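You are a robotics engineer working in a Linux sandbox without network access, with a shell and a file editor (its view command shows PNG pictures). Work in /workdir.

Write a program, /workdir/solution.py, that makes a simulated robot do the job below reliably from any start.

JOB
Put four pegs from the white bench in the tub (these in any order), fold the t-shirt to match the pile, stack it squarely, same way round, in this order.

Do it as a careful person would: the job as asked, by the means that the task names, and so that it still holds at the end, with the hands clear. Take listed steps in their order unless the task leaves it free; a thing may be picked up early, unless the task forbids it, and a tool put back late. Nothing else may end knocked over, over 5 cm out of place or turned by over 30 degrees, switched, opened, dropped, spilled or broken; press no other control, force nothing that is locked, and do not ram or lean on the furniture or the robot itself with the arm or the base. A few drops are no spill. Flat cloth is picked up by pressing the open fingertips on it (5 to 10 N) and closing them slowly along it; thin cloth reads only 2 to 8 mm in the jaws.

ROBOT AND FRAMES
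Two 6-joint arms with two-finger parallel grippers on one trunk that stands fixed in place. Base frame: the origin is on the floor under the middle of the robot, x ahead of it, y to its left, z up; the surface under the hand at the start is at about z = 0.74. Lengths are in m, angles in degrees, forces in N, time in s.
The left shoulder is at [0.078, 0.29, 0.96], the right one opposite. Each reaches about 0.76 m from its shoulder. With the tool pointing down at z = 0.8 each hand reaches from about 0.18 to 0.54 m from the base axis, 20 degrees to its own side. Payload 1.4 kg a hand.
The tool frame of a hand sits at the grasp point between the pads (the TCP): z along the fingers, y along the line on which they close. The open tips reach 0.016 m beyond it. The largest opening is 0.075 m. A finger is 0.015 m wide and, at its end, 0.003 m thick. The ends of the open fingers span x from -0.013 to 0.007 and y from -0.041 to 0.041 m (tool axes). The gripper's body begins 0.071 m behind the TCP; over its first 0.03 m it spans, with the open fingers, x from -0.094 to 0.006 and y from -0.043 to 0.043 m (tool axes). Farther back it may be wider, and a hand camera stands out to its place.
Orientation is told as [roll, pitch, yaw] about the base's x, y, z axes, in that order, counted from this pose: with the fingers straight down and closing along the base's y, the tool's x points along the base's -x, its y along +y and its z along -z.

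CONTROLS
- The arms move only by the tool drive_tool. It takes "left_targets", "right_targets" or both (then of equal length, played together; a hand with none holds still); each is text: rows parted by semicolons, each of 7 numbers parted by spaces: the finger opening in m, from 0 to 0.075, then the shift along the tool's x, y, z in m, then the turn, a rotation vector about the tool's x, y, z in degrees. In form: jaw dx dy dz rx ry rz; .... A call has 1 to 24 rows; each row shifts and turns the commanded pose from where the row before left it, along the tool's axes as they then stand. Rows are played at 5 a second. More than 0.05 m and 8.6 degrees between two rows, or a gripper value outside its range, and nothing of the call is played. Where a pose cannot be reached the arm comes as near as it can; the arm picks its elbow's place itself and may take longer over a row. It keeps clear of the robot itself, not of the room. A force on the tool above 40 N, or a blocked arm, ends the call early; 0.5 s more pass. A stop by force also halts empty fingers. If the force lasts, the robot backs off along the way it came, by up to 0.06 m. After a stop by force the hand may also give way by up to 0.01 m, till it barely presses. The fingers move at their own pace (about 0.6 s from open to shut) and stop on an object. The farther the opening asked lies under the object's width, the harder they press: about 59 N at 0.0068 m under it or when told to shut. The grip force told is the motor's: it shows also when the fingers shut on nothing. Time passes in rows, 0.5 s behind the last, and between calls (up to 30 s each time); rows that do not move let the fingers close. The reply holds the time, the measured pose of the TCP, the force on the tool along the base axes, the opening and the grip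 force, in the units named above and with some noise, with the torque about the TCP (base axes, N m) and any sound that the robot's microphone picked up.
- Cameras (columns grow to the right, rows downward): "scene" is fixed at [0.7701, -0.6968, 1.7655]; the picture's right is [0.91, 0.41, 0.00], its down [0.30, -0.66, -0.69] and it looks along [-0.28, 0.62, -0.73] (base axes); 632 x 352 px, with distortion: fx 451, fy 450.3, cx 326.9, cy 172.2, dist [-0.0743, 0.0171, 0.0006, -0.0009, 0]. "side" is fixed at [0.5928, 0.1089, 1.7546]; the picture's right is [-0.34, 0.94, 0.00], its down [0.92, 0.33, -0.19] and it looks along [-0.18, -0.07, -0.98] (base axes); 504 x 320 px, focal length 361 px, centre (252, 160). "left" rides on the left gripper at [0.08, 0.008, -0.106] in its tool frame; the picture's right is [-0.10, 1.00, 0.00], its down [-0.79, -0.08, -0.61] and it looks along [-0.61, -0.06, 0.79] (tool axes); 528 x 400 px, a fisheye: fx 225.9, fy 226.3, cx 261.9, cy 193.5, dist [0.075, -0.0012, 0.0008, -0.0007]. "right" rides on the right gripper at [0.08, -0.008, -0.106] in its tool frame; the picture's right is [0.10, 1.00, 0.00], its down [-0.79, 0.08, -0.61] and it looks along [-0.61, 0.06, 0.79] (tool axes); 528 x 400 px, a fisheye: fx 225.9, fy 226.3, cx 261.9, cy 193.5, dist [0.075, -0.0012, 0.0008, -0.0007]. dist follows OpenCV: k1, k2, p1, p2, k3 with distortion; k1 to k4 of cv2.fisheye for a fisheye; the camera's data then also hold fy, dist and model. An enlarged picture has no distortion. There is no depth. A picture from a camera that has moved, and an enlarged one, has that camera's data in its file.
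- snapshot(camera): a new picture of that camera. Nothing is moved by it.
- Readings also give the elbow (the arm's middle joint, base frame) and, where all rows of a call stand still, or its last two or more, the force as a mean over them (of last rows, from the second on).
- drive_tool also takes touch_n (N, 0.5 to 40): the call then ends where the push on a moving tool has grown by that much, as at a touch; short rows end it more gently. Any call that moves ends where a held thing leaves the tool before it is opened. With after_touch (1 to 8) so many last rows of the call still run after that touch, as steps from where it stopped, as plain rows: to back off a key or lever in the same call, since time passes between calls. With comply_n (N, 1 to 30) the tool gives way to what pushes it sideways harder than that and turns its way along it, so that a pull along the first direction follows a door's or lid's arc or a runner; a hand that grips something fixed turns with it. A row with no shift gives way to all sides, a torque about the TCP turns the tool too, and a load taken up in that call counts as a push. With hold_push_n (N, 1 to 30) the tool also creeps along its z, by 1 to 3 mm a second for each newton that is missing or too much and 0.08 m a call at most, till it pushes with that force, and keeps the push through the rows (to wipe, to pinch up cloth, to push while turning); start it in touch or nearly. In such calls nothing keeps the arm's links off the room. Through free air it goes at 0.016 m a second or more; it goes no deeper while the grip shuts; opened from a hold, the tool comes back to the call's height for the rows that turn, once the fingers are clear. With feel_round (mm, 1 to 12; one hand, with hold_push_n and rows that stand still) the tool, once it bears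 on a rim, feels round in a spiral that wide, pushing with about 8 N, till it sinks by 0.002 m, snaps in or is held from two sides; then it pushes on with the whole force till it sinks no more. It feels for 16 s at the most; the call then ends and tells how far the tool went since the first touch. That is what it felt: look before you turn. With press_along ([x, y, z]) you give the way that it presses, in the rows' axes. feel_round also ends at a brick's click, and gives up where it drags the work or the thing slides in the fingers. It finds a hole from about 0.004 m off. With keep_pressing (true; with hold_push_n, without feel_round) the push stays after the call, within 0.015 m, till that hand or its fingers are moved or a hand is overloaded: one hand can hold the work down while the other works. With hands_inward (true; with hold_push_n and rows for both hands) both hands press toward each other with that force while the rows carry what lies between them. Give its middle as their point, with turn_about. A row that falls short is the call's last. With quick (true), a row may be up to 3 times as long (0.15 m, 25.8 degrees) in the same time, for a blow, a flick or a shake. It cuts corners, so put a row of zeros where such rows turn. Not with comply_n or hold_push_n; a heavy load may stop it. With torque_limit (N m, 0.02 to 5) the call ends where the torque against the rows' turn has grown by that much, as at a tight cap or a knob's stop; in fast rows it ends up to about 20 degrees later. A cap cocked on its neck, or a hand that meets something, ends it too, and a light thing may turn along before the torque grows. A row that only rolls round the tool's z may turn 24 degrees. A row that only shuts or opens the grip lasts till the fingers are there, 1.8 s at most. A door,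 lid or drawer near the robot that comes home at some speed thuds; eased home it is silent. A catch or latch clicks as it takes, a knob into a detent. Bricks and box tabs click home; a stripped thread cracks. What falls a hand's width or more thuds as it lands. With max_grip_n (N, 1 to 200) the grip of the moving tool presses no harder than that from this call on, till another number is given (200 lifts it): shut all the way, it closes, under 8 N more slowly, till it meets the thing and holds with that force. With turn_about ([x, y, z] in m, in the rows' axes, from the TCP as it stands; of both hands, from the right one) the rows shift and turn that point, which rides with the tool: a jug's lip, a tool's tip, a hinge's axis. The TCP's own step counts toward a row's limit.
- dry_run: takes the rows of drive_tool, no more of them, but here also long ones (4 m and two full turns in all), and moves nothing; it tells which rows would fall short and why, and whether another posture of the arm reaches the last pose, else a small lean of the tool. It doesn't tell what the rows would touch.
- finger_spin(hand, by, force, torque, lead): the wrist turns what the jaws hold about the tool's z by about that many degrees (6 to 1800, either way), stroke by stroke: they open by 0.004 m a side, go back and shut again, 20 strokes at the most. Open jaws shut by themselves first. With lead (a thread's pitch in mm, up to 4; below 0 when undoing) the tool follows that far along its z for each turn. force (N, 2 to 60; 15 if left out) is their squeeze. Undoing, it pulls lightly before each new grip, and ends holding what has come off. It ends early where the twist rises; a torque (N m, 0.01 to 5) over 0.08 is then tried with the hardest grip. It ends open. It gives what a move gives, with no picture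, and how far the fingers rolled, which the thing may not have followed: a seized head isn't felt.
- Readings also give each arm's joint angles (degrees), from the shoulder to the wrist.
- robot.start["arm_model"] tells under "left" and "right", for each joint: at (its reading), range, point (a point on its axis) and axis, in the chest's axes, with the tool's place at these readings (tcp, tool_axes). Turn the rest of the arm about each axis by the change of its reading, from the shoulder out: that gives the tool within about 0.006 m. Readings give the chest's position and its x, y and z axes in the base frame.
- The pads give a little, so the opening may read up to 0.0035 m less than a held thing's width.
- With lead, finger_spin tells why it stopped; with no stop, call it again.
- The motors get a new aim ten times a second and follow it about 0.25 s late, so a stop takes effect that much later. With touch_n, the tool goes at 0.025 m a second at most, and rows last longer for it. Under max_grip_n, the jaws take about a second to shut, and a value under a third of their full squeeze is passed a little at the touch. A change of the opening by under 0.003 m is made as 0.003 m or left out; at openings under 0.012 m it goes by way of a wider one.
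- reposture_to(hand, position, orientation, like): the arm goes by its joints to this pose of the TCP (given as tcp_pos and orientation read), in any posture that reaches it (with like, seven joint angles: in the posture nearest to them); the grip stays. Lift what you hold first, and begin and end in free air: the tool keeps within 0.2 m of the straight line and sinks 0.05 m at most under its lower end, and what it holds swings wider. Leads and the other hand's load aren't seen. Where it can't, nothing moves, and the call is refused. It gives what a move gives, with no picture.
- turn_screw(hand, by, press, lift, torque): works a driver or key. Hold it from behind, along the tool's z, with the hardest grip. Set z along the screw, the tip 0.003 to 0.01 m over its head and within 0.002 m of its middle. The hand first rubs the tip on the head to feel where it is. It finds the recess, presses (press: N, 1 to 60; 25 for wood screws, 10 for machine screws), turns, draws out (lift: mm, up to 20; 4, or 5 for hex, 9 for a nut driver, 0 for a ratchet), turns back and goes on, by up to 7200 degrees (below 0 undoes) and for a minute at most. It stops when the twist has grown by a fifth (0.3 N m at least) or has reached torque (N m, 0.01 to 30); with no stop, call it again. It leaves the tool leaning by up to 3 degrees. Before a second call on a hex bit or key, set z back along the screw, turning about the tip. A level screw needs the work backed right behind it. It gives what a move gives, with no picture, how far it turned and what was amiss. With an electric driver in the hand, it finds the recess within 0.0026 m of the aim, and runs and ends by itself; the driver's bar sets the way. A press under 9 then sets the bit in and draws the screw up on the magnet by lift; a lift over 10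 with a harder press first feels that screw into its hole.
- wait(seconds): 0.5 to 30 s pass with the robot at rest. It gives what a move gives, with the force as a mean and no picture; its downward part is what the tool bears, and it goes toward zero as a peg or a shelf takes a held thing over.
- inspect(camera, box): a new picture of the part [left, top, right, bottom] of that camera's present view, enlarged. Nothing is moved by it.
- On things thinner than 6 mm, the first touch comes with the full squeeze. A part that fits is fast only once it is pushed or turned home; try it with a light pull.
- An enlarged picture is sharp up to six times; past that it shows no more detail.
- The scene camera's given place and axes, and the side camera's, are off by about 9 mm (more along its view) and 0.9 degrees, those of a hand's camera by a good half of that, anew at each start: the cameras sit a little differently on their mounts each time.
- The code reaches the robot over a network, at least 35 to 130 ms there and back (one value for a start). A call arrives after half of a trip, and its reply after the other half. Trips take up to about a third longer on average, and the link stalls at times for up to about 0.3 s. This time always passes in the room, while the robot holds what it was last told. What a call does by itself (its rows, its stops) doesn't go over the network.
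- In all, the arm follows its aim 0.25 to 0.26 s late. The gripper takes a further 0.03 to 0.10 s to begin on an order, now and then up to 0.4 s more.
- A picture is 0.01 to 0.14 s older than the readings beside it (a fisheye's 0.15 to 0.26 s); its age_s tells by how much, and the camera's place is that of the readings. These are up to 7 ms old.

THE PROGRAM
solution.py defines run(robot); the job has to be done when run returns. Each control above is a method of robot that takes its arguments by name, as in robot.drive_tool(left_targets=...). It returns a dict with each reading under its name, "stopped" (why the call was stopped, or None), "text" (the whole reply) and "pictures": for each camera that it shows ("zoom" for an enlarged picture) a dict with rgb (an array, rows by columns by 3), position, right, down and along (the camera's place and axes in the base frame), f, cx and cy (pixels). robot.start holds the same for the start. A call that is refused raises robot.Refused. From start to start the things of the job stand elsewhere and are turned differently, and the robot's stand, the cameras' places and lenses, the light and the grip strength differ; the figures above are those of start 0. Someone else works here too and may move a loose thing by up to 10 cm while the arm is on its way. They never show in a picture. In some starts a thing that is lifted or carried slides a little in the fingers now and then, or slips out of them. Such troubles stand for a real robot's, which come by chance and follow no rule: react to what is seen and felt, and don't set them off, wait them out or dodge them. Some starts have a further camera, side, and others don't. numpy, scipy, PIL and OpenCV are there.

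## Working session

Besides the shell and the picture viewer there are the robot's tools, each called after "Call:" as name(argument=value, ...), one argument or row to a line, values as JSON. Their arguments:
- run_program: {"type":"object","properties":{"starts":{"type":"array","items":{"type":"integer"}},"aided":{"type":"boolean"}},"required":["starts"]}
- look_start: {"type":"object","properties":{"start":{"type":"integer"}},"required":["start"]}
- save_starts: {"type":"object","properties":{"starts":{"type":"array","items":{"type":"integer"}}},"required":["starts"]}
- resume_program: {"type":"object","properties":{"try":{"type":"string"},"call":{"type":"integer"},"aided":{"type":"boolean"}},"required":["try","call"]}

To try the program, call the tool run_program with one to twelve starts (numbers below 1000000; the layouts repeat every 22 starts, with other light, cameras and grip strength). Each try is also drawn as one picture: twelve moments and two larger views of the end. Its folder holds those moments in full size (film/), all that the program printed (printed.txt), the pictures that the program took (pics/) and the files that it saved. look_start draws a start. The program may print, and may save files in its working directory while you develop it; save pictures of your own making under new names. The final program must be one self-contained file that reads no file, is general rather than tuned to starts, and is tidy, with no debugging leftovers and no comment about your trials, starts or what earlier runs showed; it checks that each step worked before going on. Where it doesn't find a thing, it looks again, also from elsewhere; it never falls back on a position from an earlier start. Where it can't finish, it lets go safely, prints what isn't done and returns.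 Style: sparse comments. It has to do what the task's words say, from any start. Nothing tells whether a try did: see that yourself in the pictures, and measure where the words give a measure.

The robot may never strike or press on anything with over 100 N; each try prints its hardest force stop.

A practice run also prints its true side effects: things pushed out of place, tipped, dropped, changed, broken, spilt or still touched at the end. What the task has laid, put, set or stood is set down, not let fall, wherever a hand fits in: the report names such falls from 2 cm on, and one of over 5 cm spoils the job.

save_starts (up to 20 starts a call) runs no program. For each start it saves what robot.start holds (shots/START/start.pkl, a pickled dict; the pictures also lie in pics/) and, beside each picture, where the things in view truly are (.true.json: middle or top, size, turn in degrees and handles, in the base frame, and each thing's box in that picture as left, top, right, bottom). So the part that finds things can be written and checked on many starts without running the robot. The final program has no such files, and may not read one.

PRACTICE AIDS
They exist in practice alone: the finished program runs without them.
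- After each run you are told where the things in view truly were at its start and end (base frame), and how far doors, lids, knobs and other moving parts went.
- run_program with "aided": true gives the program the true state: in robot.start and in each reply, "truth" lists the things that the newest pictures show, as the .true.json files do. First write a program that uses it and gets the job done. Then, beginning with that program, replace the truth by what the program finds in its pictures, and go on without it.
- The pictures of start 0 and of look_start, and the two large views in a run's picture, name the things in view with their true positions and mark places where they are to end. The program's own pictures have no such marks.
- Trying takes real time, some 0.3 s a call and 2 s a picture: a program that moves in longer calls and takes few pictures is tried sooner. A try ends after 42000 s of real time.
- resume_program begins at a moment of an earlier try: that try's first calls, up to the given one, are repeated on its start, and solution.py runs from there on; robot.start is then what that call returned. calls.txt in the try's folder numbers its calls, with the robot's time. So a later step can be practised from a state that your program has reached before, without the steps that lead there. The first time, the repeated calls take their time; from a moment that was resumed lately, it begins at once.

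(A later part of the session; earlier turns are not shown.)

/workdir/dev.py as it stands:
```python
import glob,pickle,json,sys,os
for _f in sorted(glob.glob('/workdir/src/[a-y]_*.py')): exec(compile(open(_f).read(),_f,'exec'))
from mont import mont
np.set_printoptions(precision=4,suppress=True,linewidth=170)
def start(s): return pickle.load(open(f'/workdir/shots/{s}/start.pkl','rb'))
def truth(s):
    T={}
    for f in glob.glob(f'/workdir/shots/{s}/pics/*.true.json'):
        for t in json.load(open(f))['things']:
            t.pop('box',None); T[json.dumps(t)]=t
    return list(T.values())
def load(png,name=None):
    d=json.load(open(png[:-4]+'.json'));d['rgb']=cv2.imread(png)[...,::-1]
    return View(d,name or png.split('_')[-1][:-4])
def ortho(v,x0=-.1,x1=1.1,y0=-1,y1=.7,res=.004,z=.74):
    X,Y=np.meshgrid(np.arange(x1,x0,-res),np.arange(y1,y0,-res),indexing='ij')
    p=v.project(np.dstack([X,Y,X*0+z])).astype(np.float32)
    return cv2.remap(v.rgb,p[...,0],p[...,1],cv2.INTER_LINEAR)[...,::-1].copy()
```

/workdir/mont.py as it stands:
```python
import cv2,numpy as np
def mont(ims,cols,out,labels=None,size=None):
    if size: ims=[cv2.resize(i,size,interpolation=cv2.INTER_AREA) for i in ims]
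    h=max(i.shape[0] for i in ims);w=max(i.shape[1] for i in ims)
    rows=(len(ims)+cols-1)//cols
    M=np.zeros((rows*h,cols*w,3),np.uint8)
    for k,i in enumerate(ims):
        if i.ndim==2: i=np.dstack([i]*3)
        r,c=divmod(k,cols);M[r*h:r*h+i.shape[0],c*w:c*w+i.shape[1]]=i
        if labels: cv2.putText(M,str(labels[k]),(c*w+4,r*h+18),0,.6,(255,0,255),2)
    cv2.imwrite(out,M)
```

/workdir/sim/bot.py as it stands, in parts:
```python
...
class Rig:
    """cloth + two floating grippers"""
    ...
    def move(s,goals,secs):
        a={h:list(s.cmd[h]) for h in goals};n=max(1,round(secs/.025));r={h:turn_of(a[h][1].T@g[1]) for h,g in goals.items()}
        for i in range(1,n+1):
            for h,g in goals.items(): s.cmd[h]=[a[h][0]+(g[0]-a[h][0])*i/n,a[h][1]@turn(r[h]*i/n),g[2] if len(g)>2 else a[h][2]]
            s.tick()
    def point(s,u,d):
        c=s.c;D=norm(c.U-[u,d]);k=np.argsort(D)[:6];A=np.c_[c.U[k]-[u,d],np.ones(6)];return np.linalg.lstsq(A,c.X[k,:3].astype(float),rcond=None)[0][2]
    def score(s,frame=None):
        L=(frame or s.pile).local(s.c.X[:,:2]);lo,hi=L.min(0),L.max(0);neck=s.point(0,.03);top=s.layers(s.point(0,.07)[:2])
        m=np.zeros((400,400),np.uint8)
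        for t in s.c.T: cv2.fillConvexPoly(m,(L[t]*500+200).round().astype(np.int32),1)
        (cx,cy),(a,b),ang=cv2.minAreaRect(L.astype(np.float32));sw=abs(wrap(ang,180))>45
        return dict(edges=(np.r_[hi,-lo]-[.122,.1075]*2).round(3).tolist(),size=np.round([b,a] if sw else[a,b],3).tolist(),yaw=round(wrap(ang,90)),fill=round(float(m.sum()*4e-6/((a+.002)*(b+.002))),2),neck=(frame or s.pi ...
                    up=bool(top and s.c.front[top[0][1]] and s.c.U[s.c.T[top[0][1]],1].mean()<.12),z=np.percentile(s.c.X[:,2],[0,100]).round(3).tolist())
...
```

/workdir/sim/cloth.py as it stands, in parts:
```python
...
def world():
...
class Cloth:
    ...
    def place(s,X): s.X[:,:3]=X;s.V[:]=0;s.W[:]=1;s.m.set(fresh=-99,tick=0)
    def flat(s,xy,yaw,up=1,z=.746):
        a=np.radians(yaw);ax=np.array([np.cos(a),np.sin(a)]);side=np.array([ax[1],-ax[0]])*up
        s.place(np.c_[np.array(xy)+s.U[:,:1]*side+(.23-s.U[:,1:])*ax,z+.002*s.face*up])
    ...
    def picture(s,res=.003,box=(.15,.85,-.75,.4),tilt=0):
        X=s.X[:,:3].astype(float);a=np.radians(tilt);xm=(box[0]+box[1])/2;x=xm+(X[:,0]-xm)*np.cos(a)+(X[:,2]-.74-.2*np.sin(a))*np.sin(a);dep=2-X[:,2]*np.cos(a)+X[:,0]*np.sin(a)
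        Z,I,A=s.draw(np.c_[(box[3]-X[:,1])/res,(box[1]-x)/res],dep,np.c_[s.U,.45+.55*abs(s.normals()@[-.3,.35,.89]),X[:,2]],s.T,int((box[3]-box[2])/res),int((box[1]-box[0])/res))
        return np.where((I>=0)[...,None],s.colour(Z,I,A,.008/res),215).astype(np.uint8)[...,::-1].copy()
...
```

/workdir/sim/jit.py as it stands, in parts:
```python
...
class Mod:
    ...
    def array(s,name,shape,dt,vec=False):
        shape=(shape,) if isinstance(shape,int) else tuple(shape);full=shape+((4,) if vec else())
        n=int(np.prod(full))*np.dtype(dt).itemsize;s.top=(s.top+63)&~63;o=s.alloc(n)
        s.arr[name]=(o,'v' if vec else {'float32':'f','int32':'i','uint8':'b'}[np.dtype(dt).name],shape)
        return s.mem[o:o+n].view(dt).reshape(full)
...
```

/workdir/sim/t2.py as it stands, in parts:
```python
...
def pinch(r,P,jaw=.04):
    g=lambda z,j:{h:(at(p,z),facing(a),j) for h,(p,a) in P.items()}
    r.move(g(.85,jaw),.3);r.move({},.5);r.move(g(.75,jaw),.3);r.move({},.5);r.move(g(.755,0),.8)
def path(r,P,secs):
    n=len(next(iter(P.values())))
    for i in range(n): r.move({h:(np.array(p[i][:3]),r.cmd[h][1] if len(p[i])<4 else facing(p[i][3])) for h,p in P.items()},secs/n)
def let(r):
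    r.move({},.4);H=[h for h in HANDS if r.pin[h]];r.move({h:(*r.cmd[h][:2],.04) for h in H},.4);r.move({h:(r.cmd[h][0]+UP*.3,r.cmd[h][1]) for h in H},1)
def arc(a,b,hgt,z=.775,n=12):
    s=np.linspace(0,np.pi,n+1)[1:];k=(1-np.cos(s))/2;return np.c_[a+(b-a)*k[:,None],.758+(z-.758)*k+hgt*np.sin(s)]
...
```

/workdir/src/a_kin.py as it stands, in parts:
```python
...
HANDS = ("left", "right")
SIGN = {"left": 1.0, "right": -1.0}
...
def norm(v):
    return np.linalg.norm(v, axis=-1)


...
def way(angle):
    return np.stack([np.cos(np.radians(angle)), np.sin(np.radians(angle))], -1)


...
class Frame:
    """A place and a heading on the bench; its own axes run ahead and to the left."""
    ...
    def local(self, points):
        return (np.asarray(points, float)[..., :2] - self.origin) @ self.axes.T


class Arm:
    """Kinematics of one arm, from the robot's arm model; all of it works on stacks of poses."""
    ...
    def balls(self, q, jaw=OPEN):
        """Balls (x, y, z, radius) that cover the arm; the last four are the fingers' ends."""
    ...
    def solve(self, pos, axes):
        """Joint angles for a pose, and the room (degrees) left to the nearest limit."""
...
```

```bash
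cd /workdir; for s in 16 11 14; do echo == $s; grep -v "stops so far" runs/010_start$s/log.txt | cut -c1-260; done; ls runs/010_start14/pics | grep png | tr '\n' ' '
```

```text
== 16
[4 4s 10] pile [ 0.416 -0.532] [0.239 0.21 ] 11.7683
[6 6s 15] down [ 0.449 -0.68   0.768] [-3.1  3.5  0.8]
[7 8s 19] mid [ 0.442 -0.638  0.768] [ 0.437 -0.629  0.763] [ 5.7 -6.  -0.1]
[8 9s 24] mid [ 0.43  -0.588  0.763] [ 0.427 -0.58   0.763] [ 2.9 -2.6 -0.8]
[13 12s 35] pile [ 0.379 -0.479] [0.233 0.203] 24.2278
[15 15s 39] down [ 0.383 -0.481  0.793] [ 0.8 -0.2 10.7]
[16 16s 43] mid [ 0.387 -0.499  0.793] [ 0.391 -0.506  0.78 ] [-2.2  2.4  5.6]
[17 17s 47] mid [ 0.398 -0.524  0.794] [ 0.403 -0.534  0.78 ] [-2.1  3.   5.4]
[22 19s 56] pile [ 0.397 -0.519] [0.235 0.209] 23.4986
[23 19s 57] tub {'name': 'peg tub', 'top': [0.57, 0.369, 0.744], 'size': [0.124, 0.104], 'yaw': -135.0}
[23 19s 57] tubgrip (0, array([0.511, 0.339, 0.782]))
[26 27s 72] 0.0027 18.9
[30 28s 82] carried [{'name': 'peg tub', 'top': [0.487, 0.365, 0.773], 'size': [0.124, 0.104], 'yaw': -133.0}] [{'name': 'tub', 'centre': [0.487, 0.366, 0.794], 'size': [0.13, 0.11, 0.05], 'yaw': -133.0, 'tilt': 1, 'foot_top_z': [0.768, 0.821]}] 0.0027 [ 4.9  
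== 11
[4 4s 9] pile [ 0.468 -0.615] [0.231 0.2  ] 1.5074
[6 6s 14]   > stopped in row 3 (right hand): the force on the tool passed its limit at 40 N (the readings are from after the stop); the commanded pose is now the me
[6 6s 14] STOP ['stopped in row 3 (right hand): the force on the tool passed its limit at 40 N (the readings are from after the stop); the commanded pose is now the measured one']
[6 6s 14] down [ 0.47  -0.618  0.803] [ 1.9 -0.5  0.4]
[7 7s 19] mid [ 0.466 -0.609  0.797] [ 0.447 -0.59   0.77 ] [ 4.7 -4.7  5.9]
[8 8s 23] mid [ 0.453 -0.591  0.797] [ 0.426 -0.566  0.77 ] [ 5.3 -4.   7.3]
[13 10s 32] pile [ 0.433 -0.58 ] [0.219 0.19 ] 4.3987
[15 13s 37]   > stopped in row 3 (right hand): the force on the tool passed its limit at 40 N (the readings are from after the stop); the commanded pose is now the me
[15 13s 37] STOP ['stopped in row 3 (right hand): the force on the tool passed its limit at 40 N (the readings are from after the stop); the commanded pose is now the measured one']
[15 13s 37] down [ 0.434 -0.583  0.8  ] [-0.7  0.7  0.9]
[16 15s 42] mid [ 0.441 -0.582  0.795] [ 0.433 -0.58   0.77 ] [ 4.4 -2.5  8.7]
[17 16s 46] mid [ 0.447 -0.58   0.795] [ 0.433 -0.58   0.77 ] [ 5.5 -0.1  8. ]
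[22 19s 57] pile [ 0.451 -0.593] [0.23  0.202] 5.0425
[24 22s 62] down [ 0.438 -0.445  0.766] [-0.4 -0.2  0.9]
[25 23s 64] mid [ 0.442 -0.484  0.764] [ 0.441 -0.488  0.763] [-1.5  1.3  0.5]
[26 24s 69] mid [ 0.447 -0.528  0.763] [ 0.445 -0.533  0.763] [-2.3  2.2  1. ]
[31 28s 80] pile [ 0.447 -0.638] [0.204 0.231] -3.3664
[32 28s 81] tub {'name': 'peg tub', 'top': [0.685, 0.222, 0.744], 'size': [0.124, 0.104], 'yaw': 113.0}
[32 28s 81] tubgrip (27, array([0.642, 0.272, 0.782]))
[33 31s 86]   > stopped in row 7 (left hand): the arm was blocked; the commanded pose is now the measured one
[33 31s 86] STOP ['stopped in row 7 (left hand): the arm was blocked; the commanded pose is now the measured one']
[35 34s 97] 0.0025 29.2
[39 36s 108] carried [{'name': 'peg tub', 'top': [0.613, 0.226, 0.789], 'size': [0.124, 0.104], 'yaw': 111.0}] [{'name': 'tub', 'centre': [0.613, 0.225, 0.809], 'size': [0.13, 0.11, 0.05], 'yaw': 111.0, 'tilt': 3, 'foot_top_z': [0.78, 0.839]}] 0.0025 [ 4.7 -1.
== 14
[4 4s 9] pile [ 0.479 -0.642] [0.203 0.236] -13.4957
[6 6s 16] down [ 0.483 -0.644  0.8  ] [-3.6  3.1  7.8]
[7 7s 20] mid [ 0.482 -0.637  0.8  ] [ 0.466 -0.613  0.77 ] [ 1.3 -2.6  6.4]
[8 8s 24] mid [ 0.472 -0.611  0.798] [ 0.452 -0.584  0.77 ] [ 2.7 -4.9  5.7]
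[13 11s 34] pile [ 0.468 -0.605] [0.202 0.235] -13.627
[15 13s 39]   > stopped in row 3 (right hand): the force on the tool passed its limit at 40 N (the readings are from after the stop); the commanded pose is now the me
[15 13s 39] STOP ['stopped in row 3 (right hand): the force on the tool passed its limit at 40 N (the readings are from after the stop); the commanded pose is now the measured one']
[15 13s 39] down [ 0.468 -0.609  0.803] [ 1.5 -0.5  1. ]
[16 14s 44] mid [ 0.476 -0.61   0.797] [ 0.468 -0.605  0.77 ] [ 0.  -0.3  6.2]
[17 16s 48] mid [ 0.482 -0.61   0.797] [ 0.468 -0.605  0.77 ] [-4.5  4.   7.2]
[22 18s 58] pile [ 0.47  -0.605] [0.204 0.238] -13.627
[24 21s 62] down [ 0.506 -0.459  0.766] [-3.2  1.1  0.8]
[25 22s 68] mid [ 0.497 -0.5    0.765] [ 0.494 -0.503  0.763] [3.  0.9 0.2]
[26 24s 73] mid [ 0.487 -0.542  0.766] [ 0.484 -0.547  0.763] [-1.9  2.4 -0.5]
[31 26s 84] pile [ 0.45  -0.651] [0.205 0.239] -20.556
[32 26s 85] tub {'name': 'peg tub', 'top': [0.644, -0.01, 0.744], 'size': [0.124, 0.104], 'yaw': 59.0}
[32 26s 85] tubgrip (39, array([ 0.594, -0.054,  0.782]))
[33 29s 91]   > stopped in row 7 (left hand): the arm was blocked; the commanded pose is now the measured one
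[33 29s 91] STOP ['stopped in row 7 (left hand): the arm was blocked; the commanded pose is now the measured one']
[35 32s 98] 0.0 41.7
[39 34s 106] carried [{'name': 'peg tub', 'top': [0.663, 0.006, 0.744], 'size': [0.124, 0.104], 'yaw': 52.0}] [{'name': 'tub', 'centre': [0.663, 0.006, 0.765], 'size': [0.13, 0.11, 0.05], 'yaw': 52.0, 'tilt': 0, 'foot_top_z': [0.74, 0.79]}] 0.0 [ 2.2 -1.3 -0.8
000_left.png 000_right.png 000_scene.png 000_side.png 003_right.png 004_side.png 010_right.png 014_right.png 015_side.png 021_right.png 024_right.png 025_side.png 031_right.png 035_right.png 036_side.png 037_right.png 043_right.png 044_scene.png 045_left.png 
```

```bash
cd /workdir && cat > tmp/a10.py <<'E'
exec(open('dev.py').read())
ims=[];lab=[]
for s in(16,11,14):
    for f in sorted(glob.glob(f'runs/010_start{s}/pics/*_side.png'))[1:]:
        n=int(os.path.basename(f)[:3]);v=load(f'runs/010_start{s}/pics/{n-1:03d}_right.png');ims.append(ortho(v,.22,.68,-.85,-.3,.002,.775));lab.append(f'{s}:{n}')
mont(ims,6,'v/b.png',lab);A=cv2.imread('v/b.png')
F=[cv2.imread(f) for s in(11,14) for f in sorted(glob.glob(f'runs/010_start{s}/film/*.png'))[5:7]][:3];F=np.hstack([cv2.resize(f,(550,320)) for f in F])
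cv2.imwrite('v/a.png',np.vstack([A[:,:1650],F]))
S=start(16);arm={h:Arm(h,S['arm_model'][h],np.array(S['chest position'])) for h in HANDS};import re
R=[]
for s in(16,11,14):
    for L,a,e,t in pickle.load(open(f'runs/010_start{s}/dry.pkl','rb')):
        B=[arm[h].balls(arm[h].solve(*p)[0],.04) for h,p in zip(HANDS,(L,e))];D=norm(B[0][:,None,:3]-B[1][:,:3])-B[0][:,None,3]-B[1][:,3]
        R.append((round(D.min()*1000),divmod(int(D.argmin()),len(D)),'meet' in t))
R.sort();print([r[:2] for r in R if r[2]][-12:]);print([r[:2] for r in R if not r[2]][:14]);print(t[:300])
E
python3 tmp/a10.py; ls runs/010_start11/film runs/010_start14/film | tr '\n' ' '
```

```text
[(-26, (10, 10)), (-25, (11, 10)), (-24, (11, 10)), (-21, (10, 10)), (-18, (14, 12)), (-16, (10, 11)), (-14, (10, 11)), (-13, (11, 10)), (-13, (11, 10)), (-8, (7, 10)), (-3, (11, 10)), (3, (7, 10))]
[(-46, (12, 14)), (-30, (18, 15)), (-28, (14, 12)), (-27, (16, 15)), (-27, (18, 14)), (-25, (14, 12)), (-23, (16, 12)), (-20, (10, 10)), (-17, (14, 15)), (-17, (18, 16)), (-16, (12, 14)), (-14, (10, 11)), (-14, (11, 10)), (-14, (14, 12))]
every row is in reach
runs/010_start11/film: 00_0s.png 01_6s.png 02_12s.png 03_23s.png 04_31s.png 05_36s.png 06_36s.png 07_43s.png 08_48s.png 09_60s.png 10_65s.png 11_68s.png  runs/010_start14/film: 00_0s.png 01_5s.png 02_11s.png 03_16s.png 04_21s.png 05_26s.png 06_34s.png 07_40s.png 08_45s.png 09_51s.png 10_58s.png 11_62s.png 
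```

View /workdir/v/a.png

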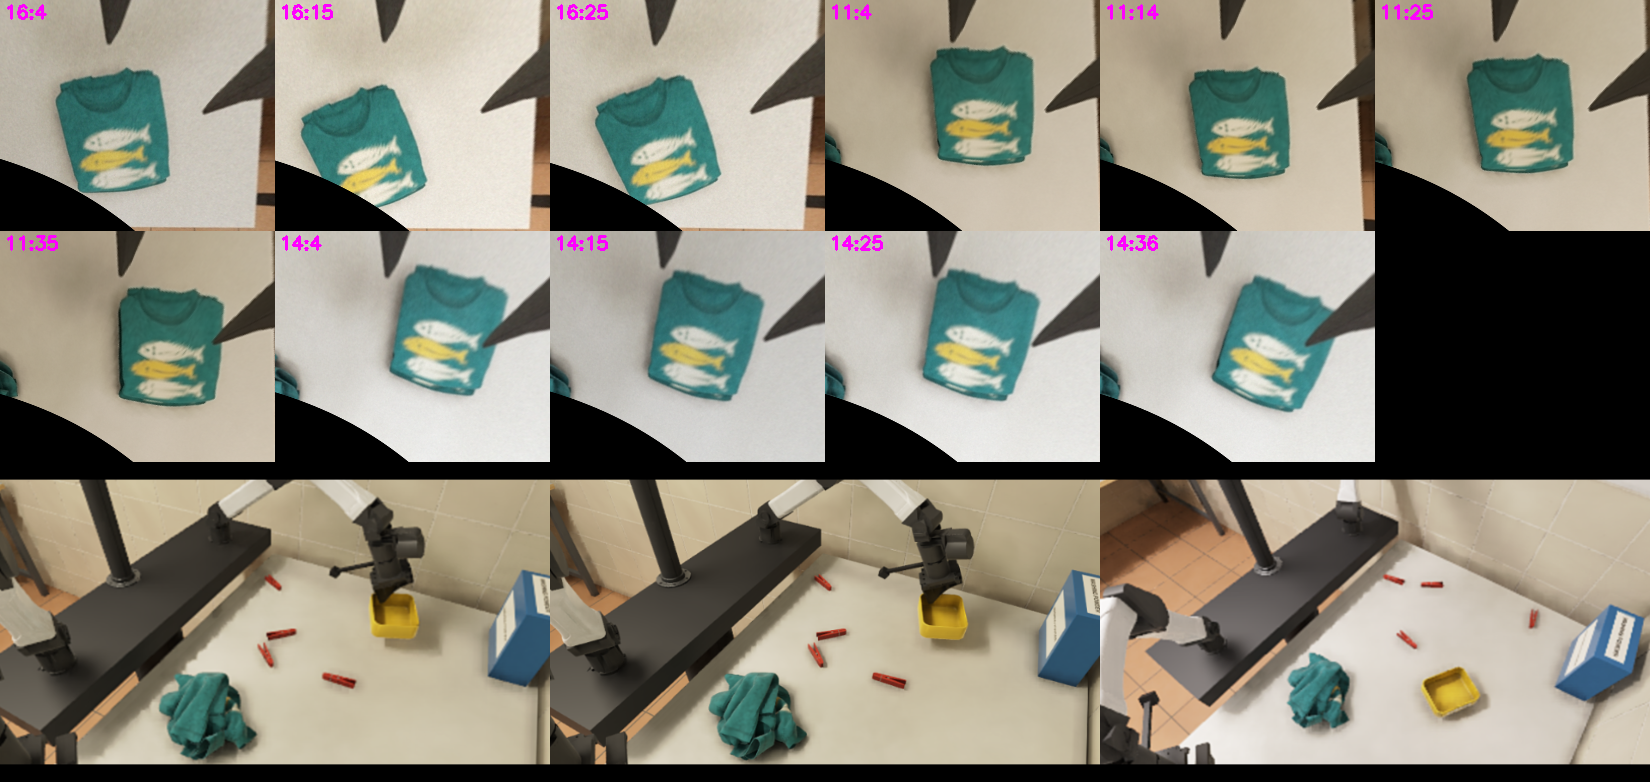

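```bash
cd /workdir
cd sim && cat > t5.py <<'E'
from t2 import *
def strip(r,F,su=.245):
    for sg in(-1,1):
        A={'left':F.world([.118,sg*su]),'right':F.world([.45,sg*.167])}
        pinch(r,{'left':(A['left'],-sg*60),'right':(A['right'],sg*45)})
        B={'left':F.world([.118,sg*(.215-su+.045)]),'right':F.world([.45,sg*(.215-.167+.04)])}
        path(r,{h:arc(A[h],B[h],.35*norm(A[h]-B[h])) for h in A},2);let(r)
def job(a):
    c,soft,mu=a
    r=Rig(soft=soft,c=c,mu=mu,pile=((.55,-.42),0));r.c.flat((.55,0),90,-1);r.move({},.5);F=Frame((.55,.23),-90);out=[]
    def snap(l,y=-.11,w=.17):
        im=r.c.picture(.002,(.38,.72,y-w,y+w));out.append((im,l))
        if y<-.3: cv2.rectangle(im,(31,24),(139,146),(0,0,255))
    strip(r,F);snap('%s'%(a,),.08);X=r.c.X[:,:3].copy();best=(0,0)
    for u,d0,hg,T in[(.08,.035,.15,3),(.08,.035,.06,3),(.075,.055,.15,3),(.075,.055,.06,3),(.075,.055,.1,1.2)]:
        r.c.place(X);U={'right':u,'left':-u}
        pinch(r,{h:(F.world([d0,u]),0) for h,u in U.items()})
        path(r,{h:arc(F.world([d0,u]),F.world([.475-d0,u]),hg,.785) for h,u in U.items()},T);let(r);snap('%s %s %s'%(d0,hg,T));s=r.score(Frame(F.world([.345,0]),-90))
        if s['fill']>best[0]: best=(s['fill'],r.c.X[:,:3].copy())
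    G=lambda x,y,z,yaw,w=.078:{h:[*(np.array([x,y])+way(yaw+90)*SIGN[h]*w),z,yaw+90] for h in HANDS}
    def go(L,T): path(r,{h:[g[h] for g in L] for h in HANDS},T)
    r.c.place(best[1]);pinch(r,{h:(F.world([.42,u]),0) for h,u in U.items()})
    go([G(.55,-.14,.88,-90),G(.55,-.05,1.02,-90),G(.5,-.25,1.02,-45),G(.44,-.42,1.02,0),G(.44,-.42,1.0,0),G(.52,-.42,.94,0),G(.59,-.42,.87,0),G(.62,-.42,.81,0)],7);let(r);snap('II',-.42)
    r.c.place(X);pinch(r,{h:(F.world([.055,u]),0) for h,u in U.items()})
    go([G(.55,.1,.95,-90),G(.55,-.15,1.23,-90),G(.6,-.3,1.23,-45),G(.67,-.42,1.23,0),G(.66,-.42,1.2,0),G(.56,-.42,1.11,0),G(.45,-.42,.99,0),G(.52,-.42,.94,0),G(.59,-.42,.87,0),G(.62,-.42,.82,0)],9);let(r);snap('IV',-.42)
    return out
if __name__=='__main__':
    from multiprocessing import Pool
    R=sum(Pool(2).map(job,[(.016,.02,.5),(.016,.006,.5),(.021,.01,.5),(.019,.01,.9)]),[]);mont([x[0] for x in R],8,'/workdir/v/a.png',[x[1] for x in R])
E
export OPENBLAS_NUM_THREADS=1; time python3 t5.py
```

```text
real	1m16.940s
user	2m30.881s
sys	0m0.145s
```

View /workdir/v/a.png

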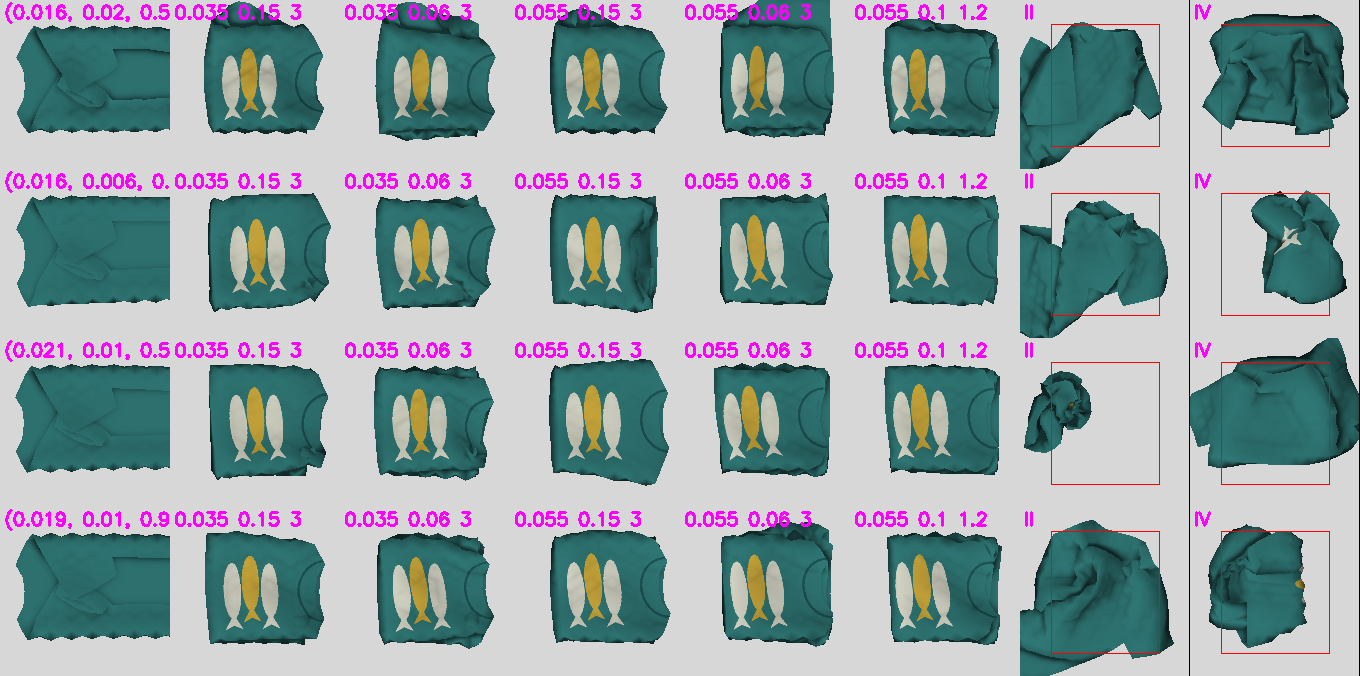

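```bash
cd /workdir/sim && sed -i "s/U={'right':u,'left':-u}/U={'right':-u,'left':u}/; s/for u,d0,hg,T in\[.*\]:/for u,d0,hg,T in[(.075,.055,.1,1.2)]:/; s/for x in R\],8,/for x in R],8,/" t5.py && sed -i "s/r.c.place(best\[1\]);pinch(r,{h:(F.world(\[.42,u\]),0) for h,u in U.items()})/r.c.place(best[1]);r.depth=8;pinch(r,{h:(F.world([.41,u]),0) for h,u in U.items()})/" t5.py; export OPENBLAS_NUM_THREADS=1; time python3 t5.py
```

```text
real	0m39.214s
user	1m15.294s
sys	0m0.157s
```

View /workdir/v/a.png

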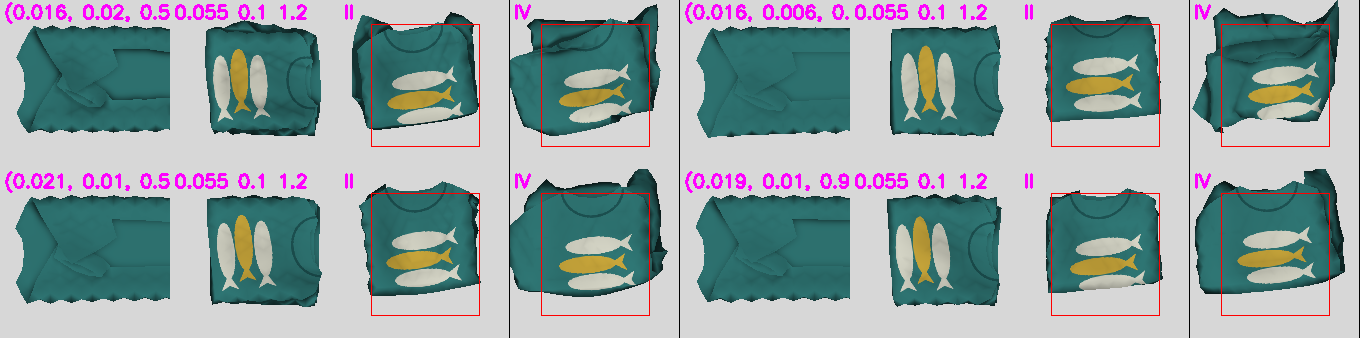

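```bash
cd /workdir/sim && cat > t6.py <<'E'
from t5 import *
def job(a):
    c,soft,mu=a
    r=Rig(soft=soft,c=c,mu=mu,pile=((.55,-.42),0));r.c.flat((.55,0),90,-1);r.move({},.5);F=Frame((.55,.23),-90);out=[]
    def snap(l,y=-.11,w=.17):
        im=r.c.picture(.002,(.38,.72,y-w,y+w));out.append((im,l))
        if y<-.3: cv2.rectangle(im,(31,24),(139,146),(0,0,255))
    strip(r,F);U={'right':-.078,'left':.078}
    pinch(r,{h:(F.world([.04,u]),0) for h,u in U.items()})
    path(r,{h:arc(F.world([.04,u]),F.world([.45,u]),.13,.785) for h,u in U.items()},2);let(r);snap(str(a));X=r.c.X[:,:3].copy()
    G=lambda x,y,z,yaw,w=.082:{h:[*(np.array([x,y])+way(yaw+90)*SIGN[h]*w),z,yaw+90+SIGN[h]*ang] for h in HANDS}
    def go(L,T): path(r,{h:[g[h] for g in L] for h in HANDS},T)
    d=np.percentile(F.local(X)[:,0],3)
    for depth,ang in[(8,-45),(2,-45),(8,-90),(4,0)]:
        r.c.place(X);r.depth=depth;pinch(r,{h:(F.world([d+.017,u*1.1]),SIGN[h]*ang) for h,u in U.items()},.05)
        go([G(.55,-.05,.88,-90),G(.55,-.18,1.04,-90),G(.6,-.3,1.04,-45),G(.68,-.42,1.04,0),G(.67,-.42,1.01,0),G(.6,-.42,.94,0),G(.52,-.42,.87,0),G(.455,-.42,.81,0)],7);let(r);snap('%d %d'%(depth,ang),-.42)
    r=Rig(soft=soft,c=c,mu=mu);r.c.flat((.53,0),0);pinch(r,{h:((.31,SIGN[h]*.167),SIGN[h]*45) for h in HANDS});ang=45
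    H=lambda x,z:{h:[x,SIGN[h]*.16,z] for h in HANDS};go([H(.4,1),H(.42,1.25),H(.42,1.25)],3);X=r.c.X.copy();V=r.c.V.copy();import copy;st=copy.deepcopy((r.cmd,r.p,r.f));o=[]
    for T,T2,xf in[(1.2,1.6,.69),(.6,1.2,.69),(.4,1.,.69),(.4,1.,.62),(.6,1.6,.69)]:
        r.c.X[:]=X;r.c.V[:]=V;r.c.m.set(fresh=-99);r.cmd,r.p,r.f=copy.deepcopy(st);go([H(xf,1.22)],T);go([H(.33,.77)],T2);r.move({},.6);o.append((round(r.point(0,0)[0],2).item(),round(float(r.c.X[:,0].min()),2)))
        if xf>.65 and T<1: out.append((r.c.picture(.004,(.2,.88,-.34,.34)),'%s %s'%(T,T2)))
    print(a,o)
    return out
from multiprocessing import Pool
R=sum(Pool(2).map(job,[(.016,.02,.5),(.016,.006,.5),(.021,.01,.5),(.019,.01,.9)]),[]);mont([x[0] for x in R],8,'/workdir/v/a.png',[x[1] for x in R])
E
export OPENBLAS_NUM_THREADS=1; time python3 t6.py
```

```text
(0.016, 0.006, 0.5) [(0.68, 0.3), (0.75, 0.31), (0.69, 0.31), (0.61, 0.29), (0.75, 0.3)]
(0.019, 0.01, 0.9) [(0.7, 0.3), (0.75, 0.3), (0.71, 0.31), (0.61, 0.29), (0.75, 0.29)]
real	1m24.988s
user	2m44.411s
sys	0m0.157s
```

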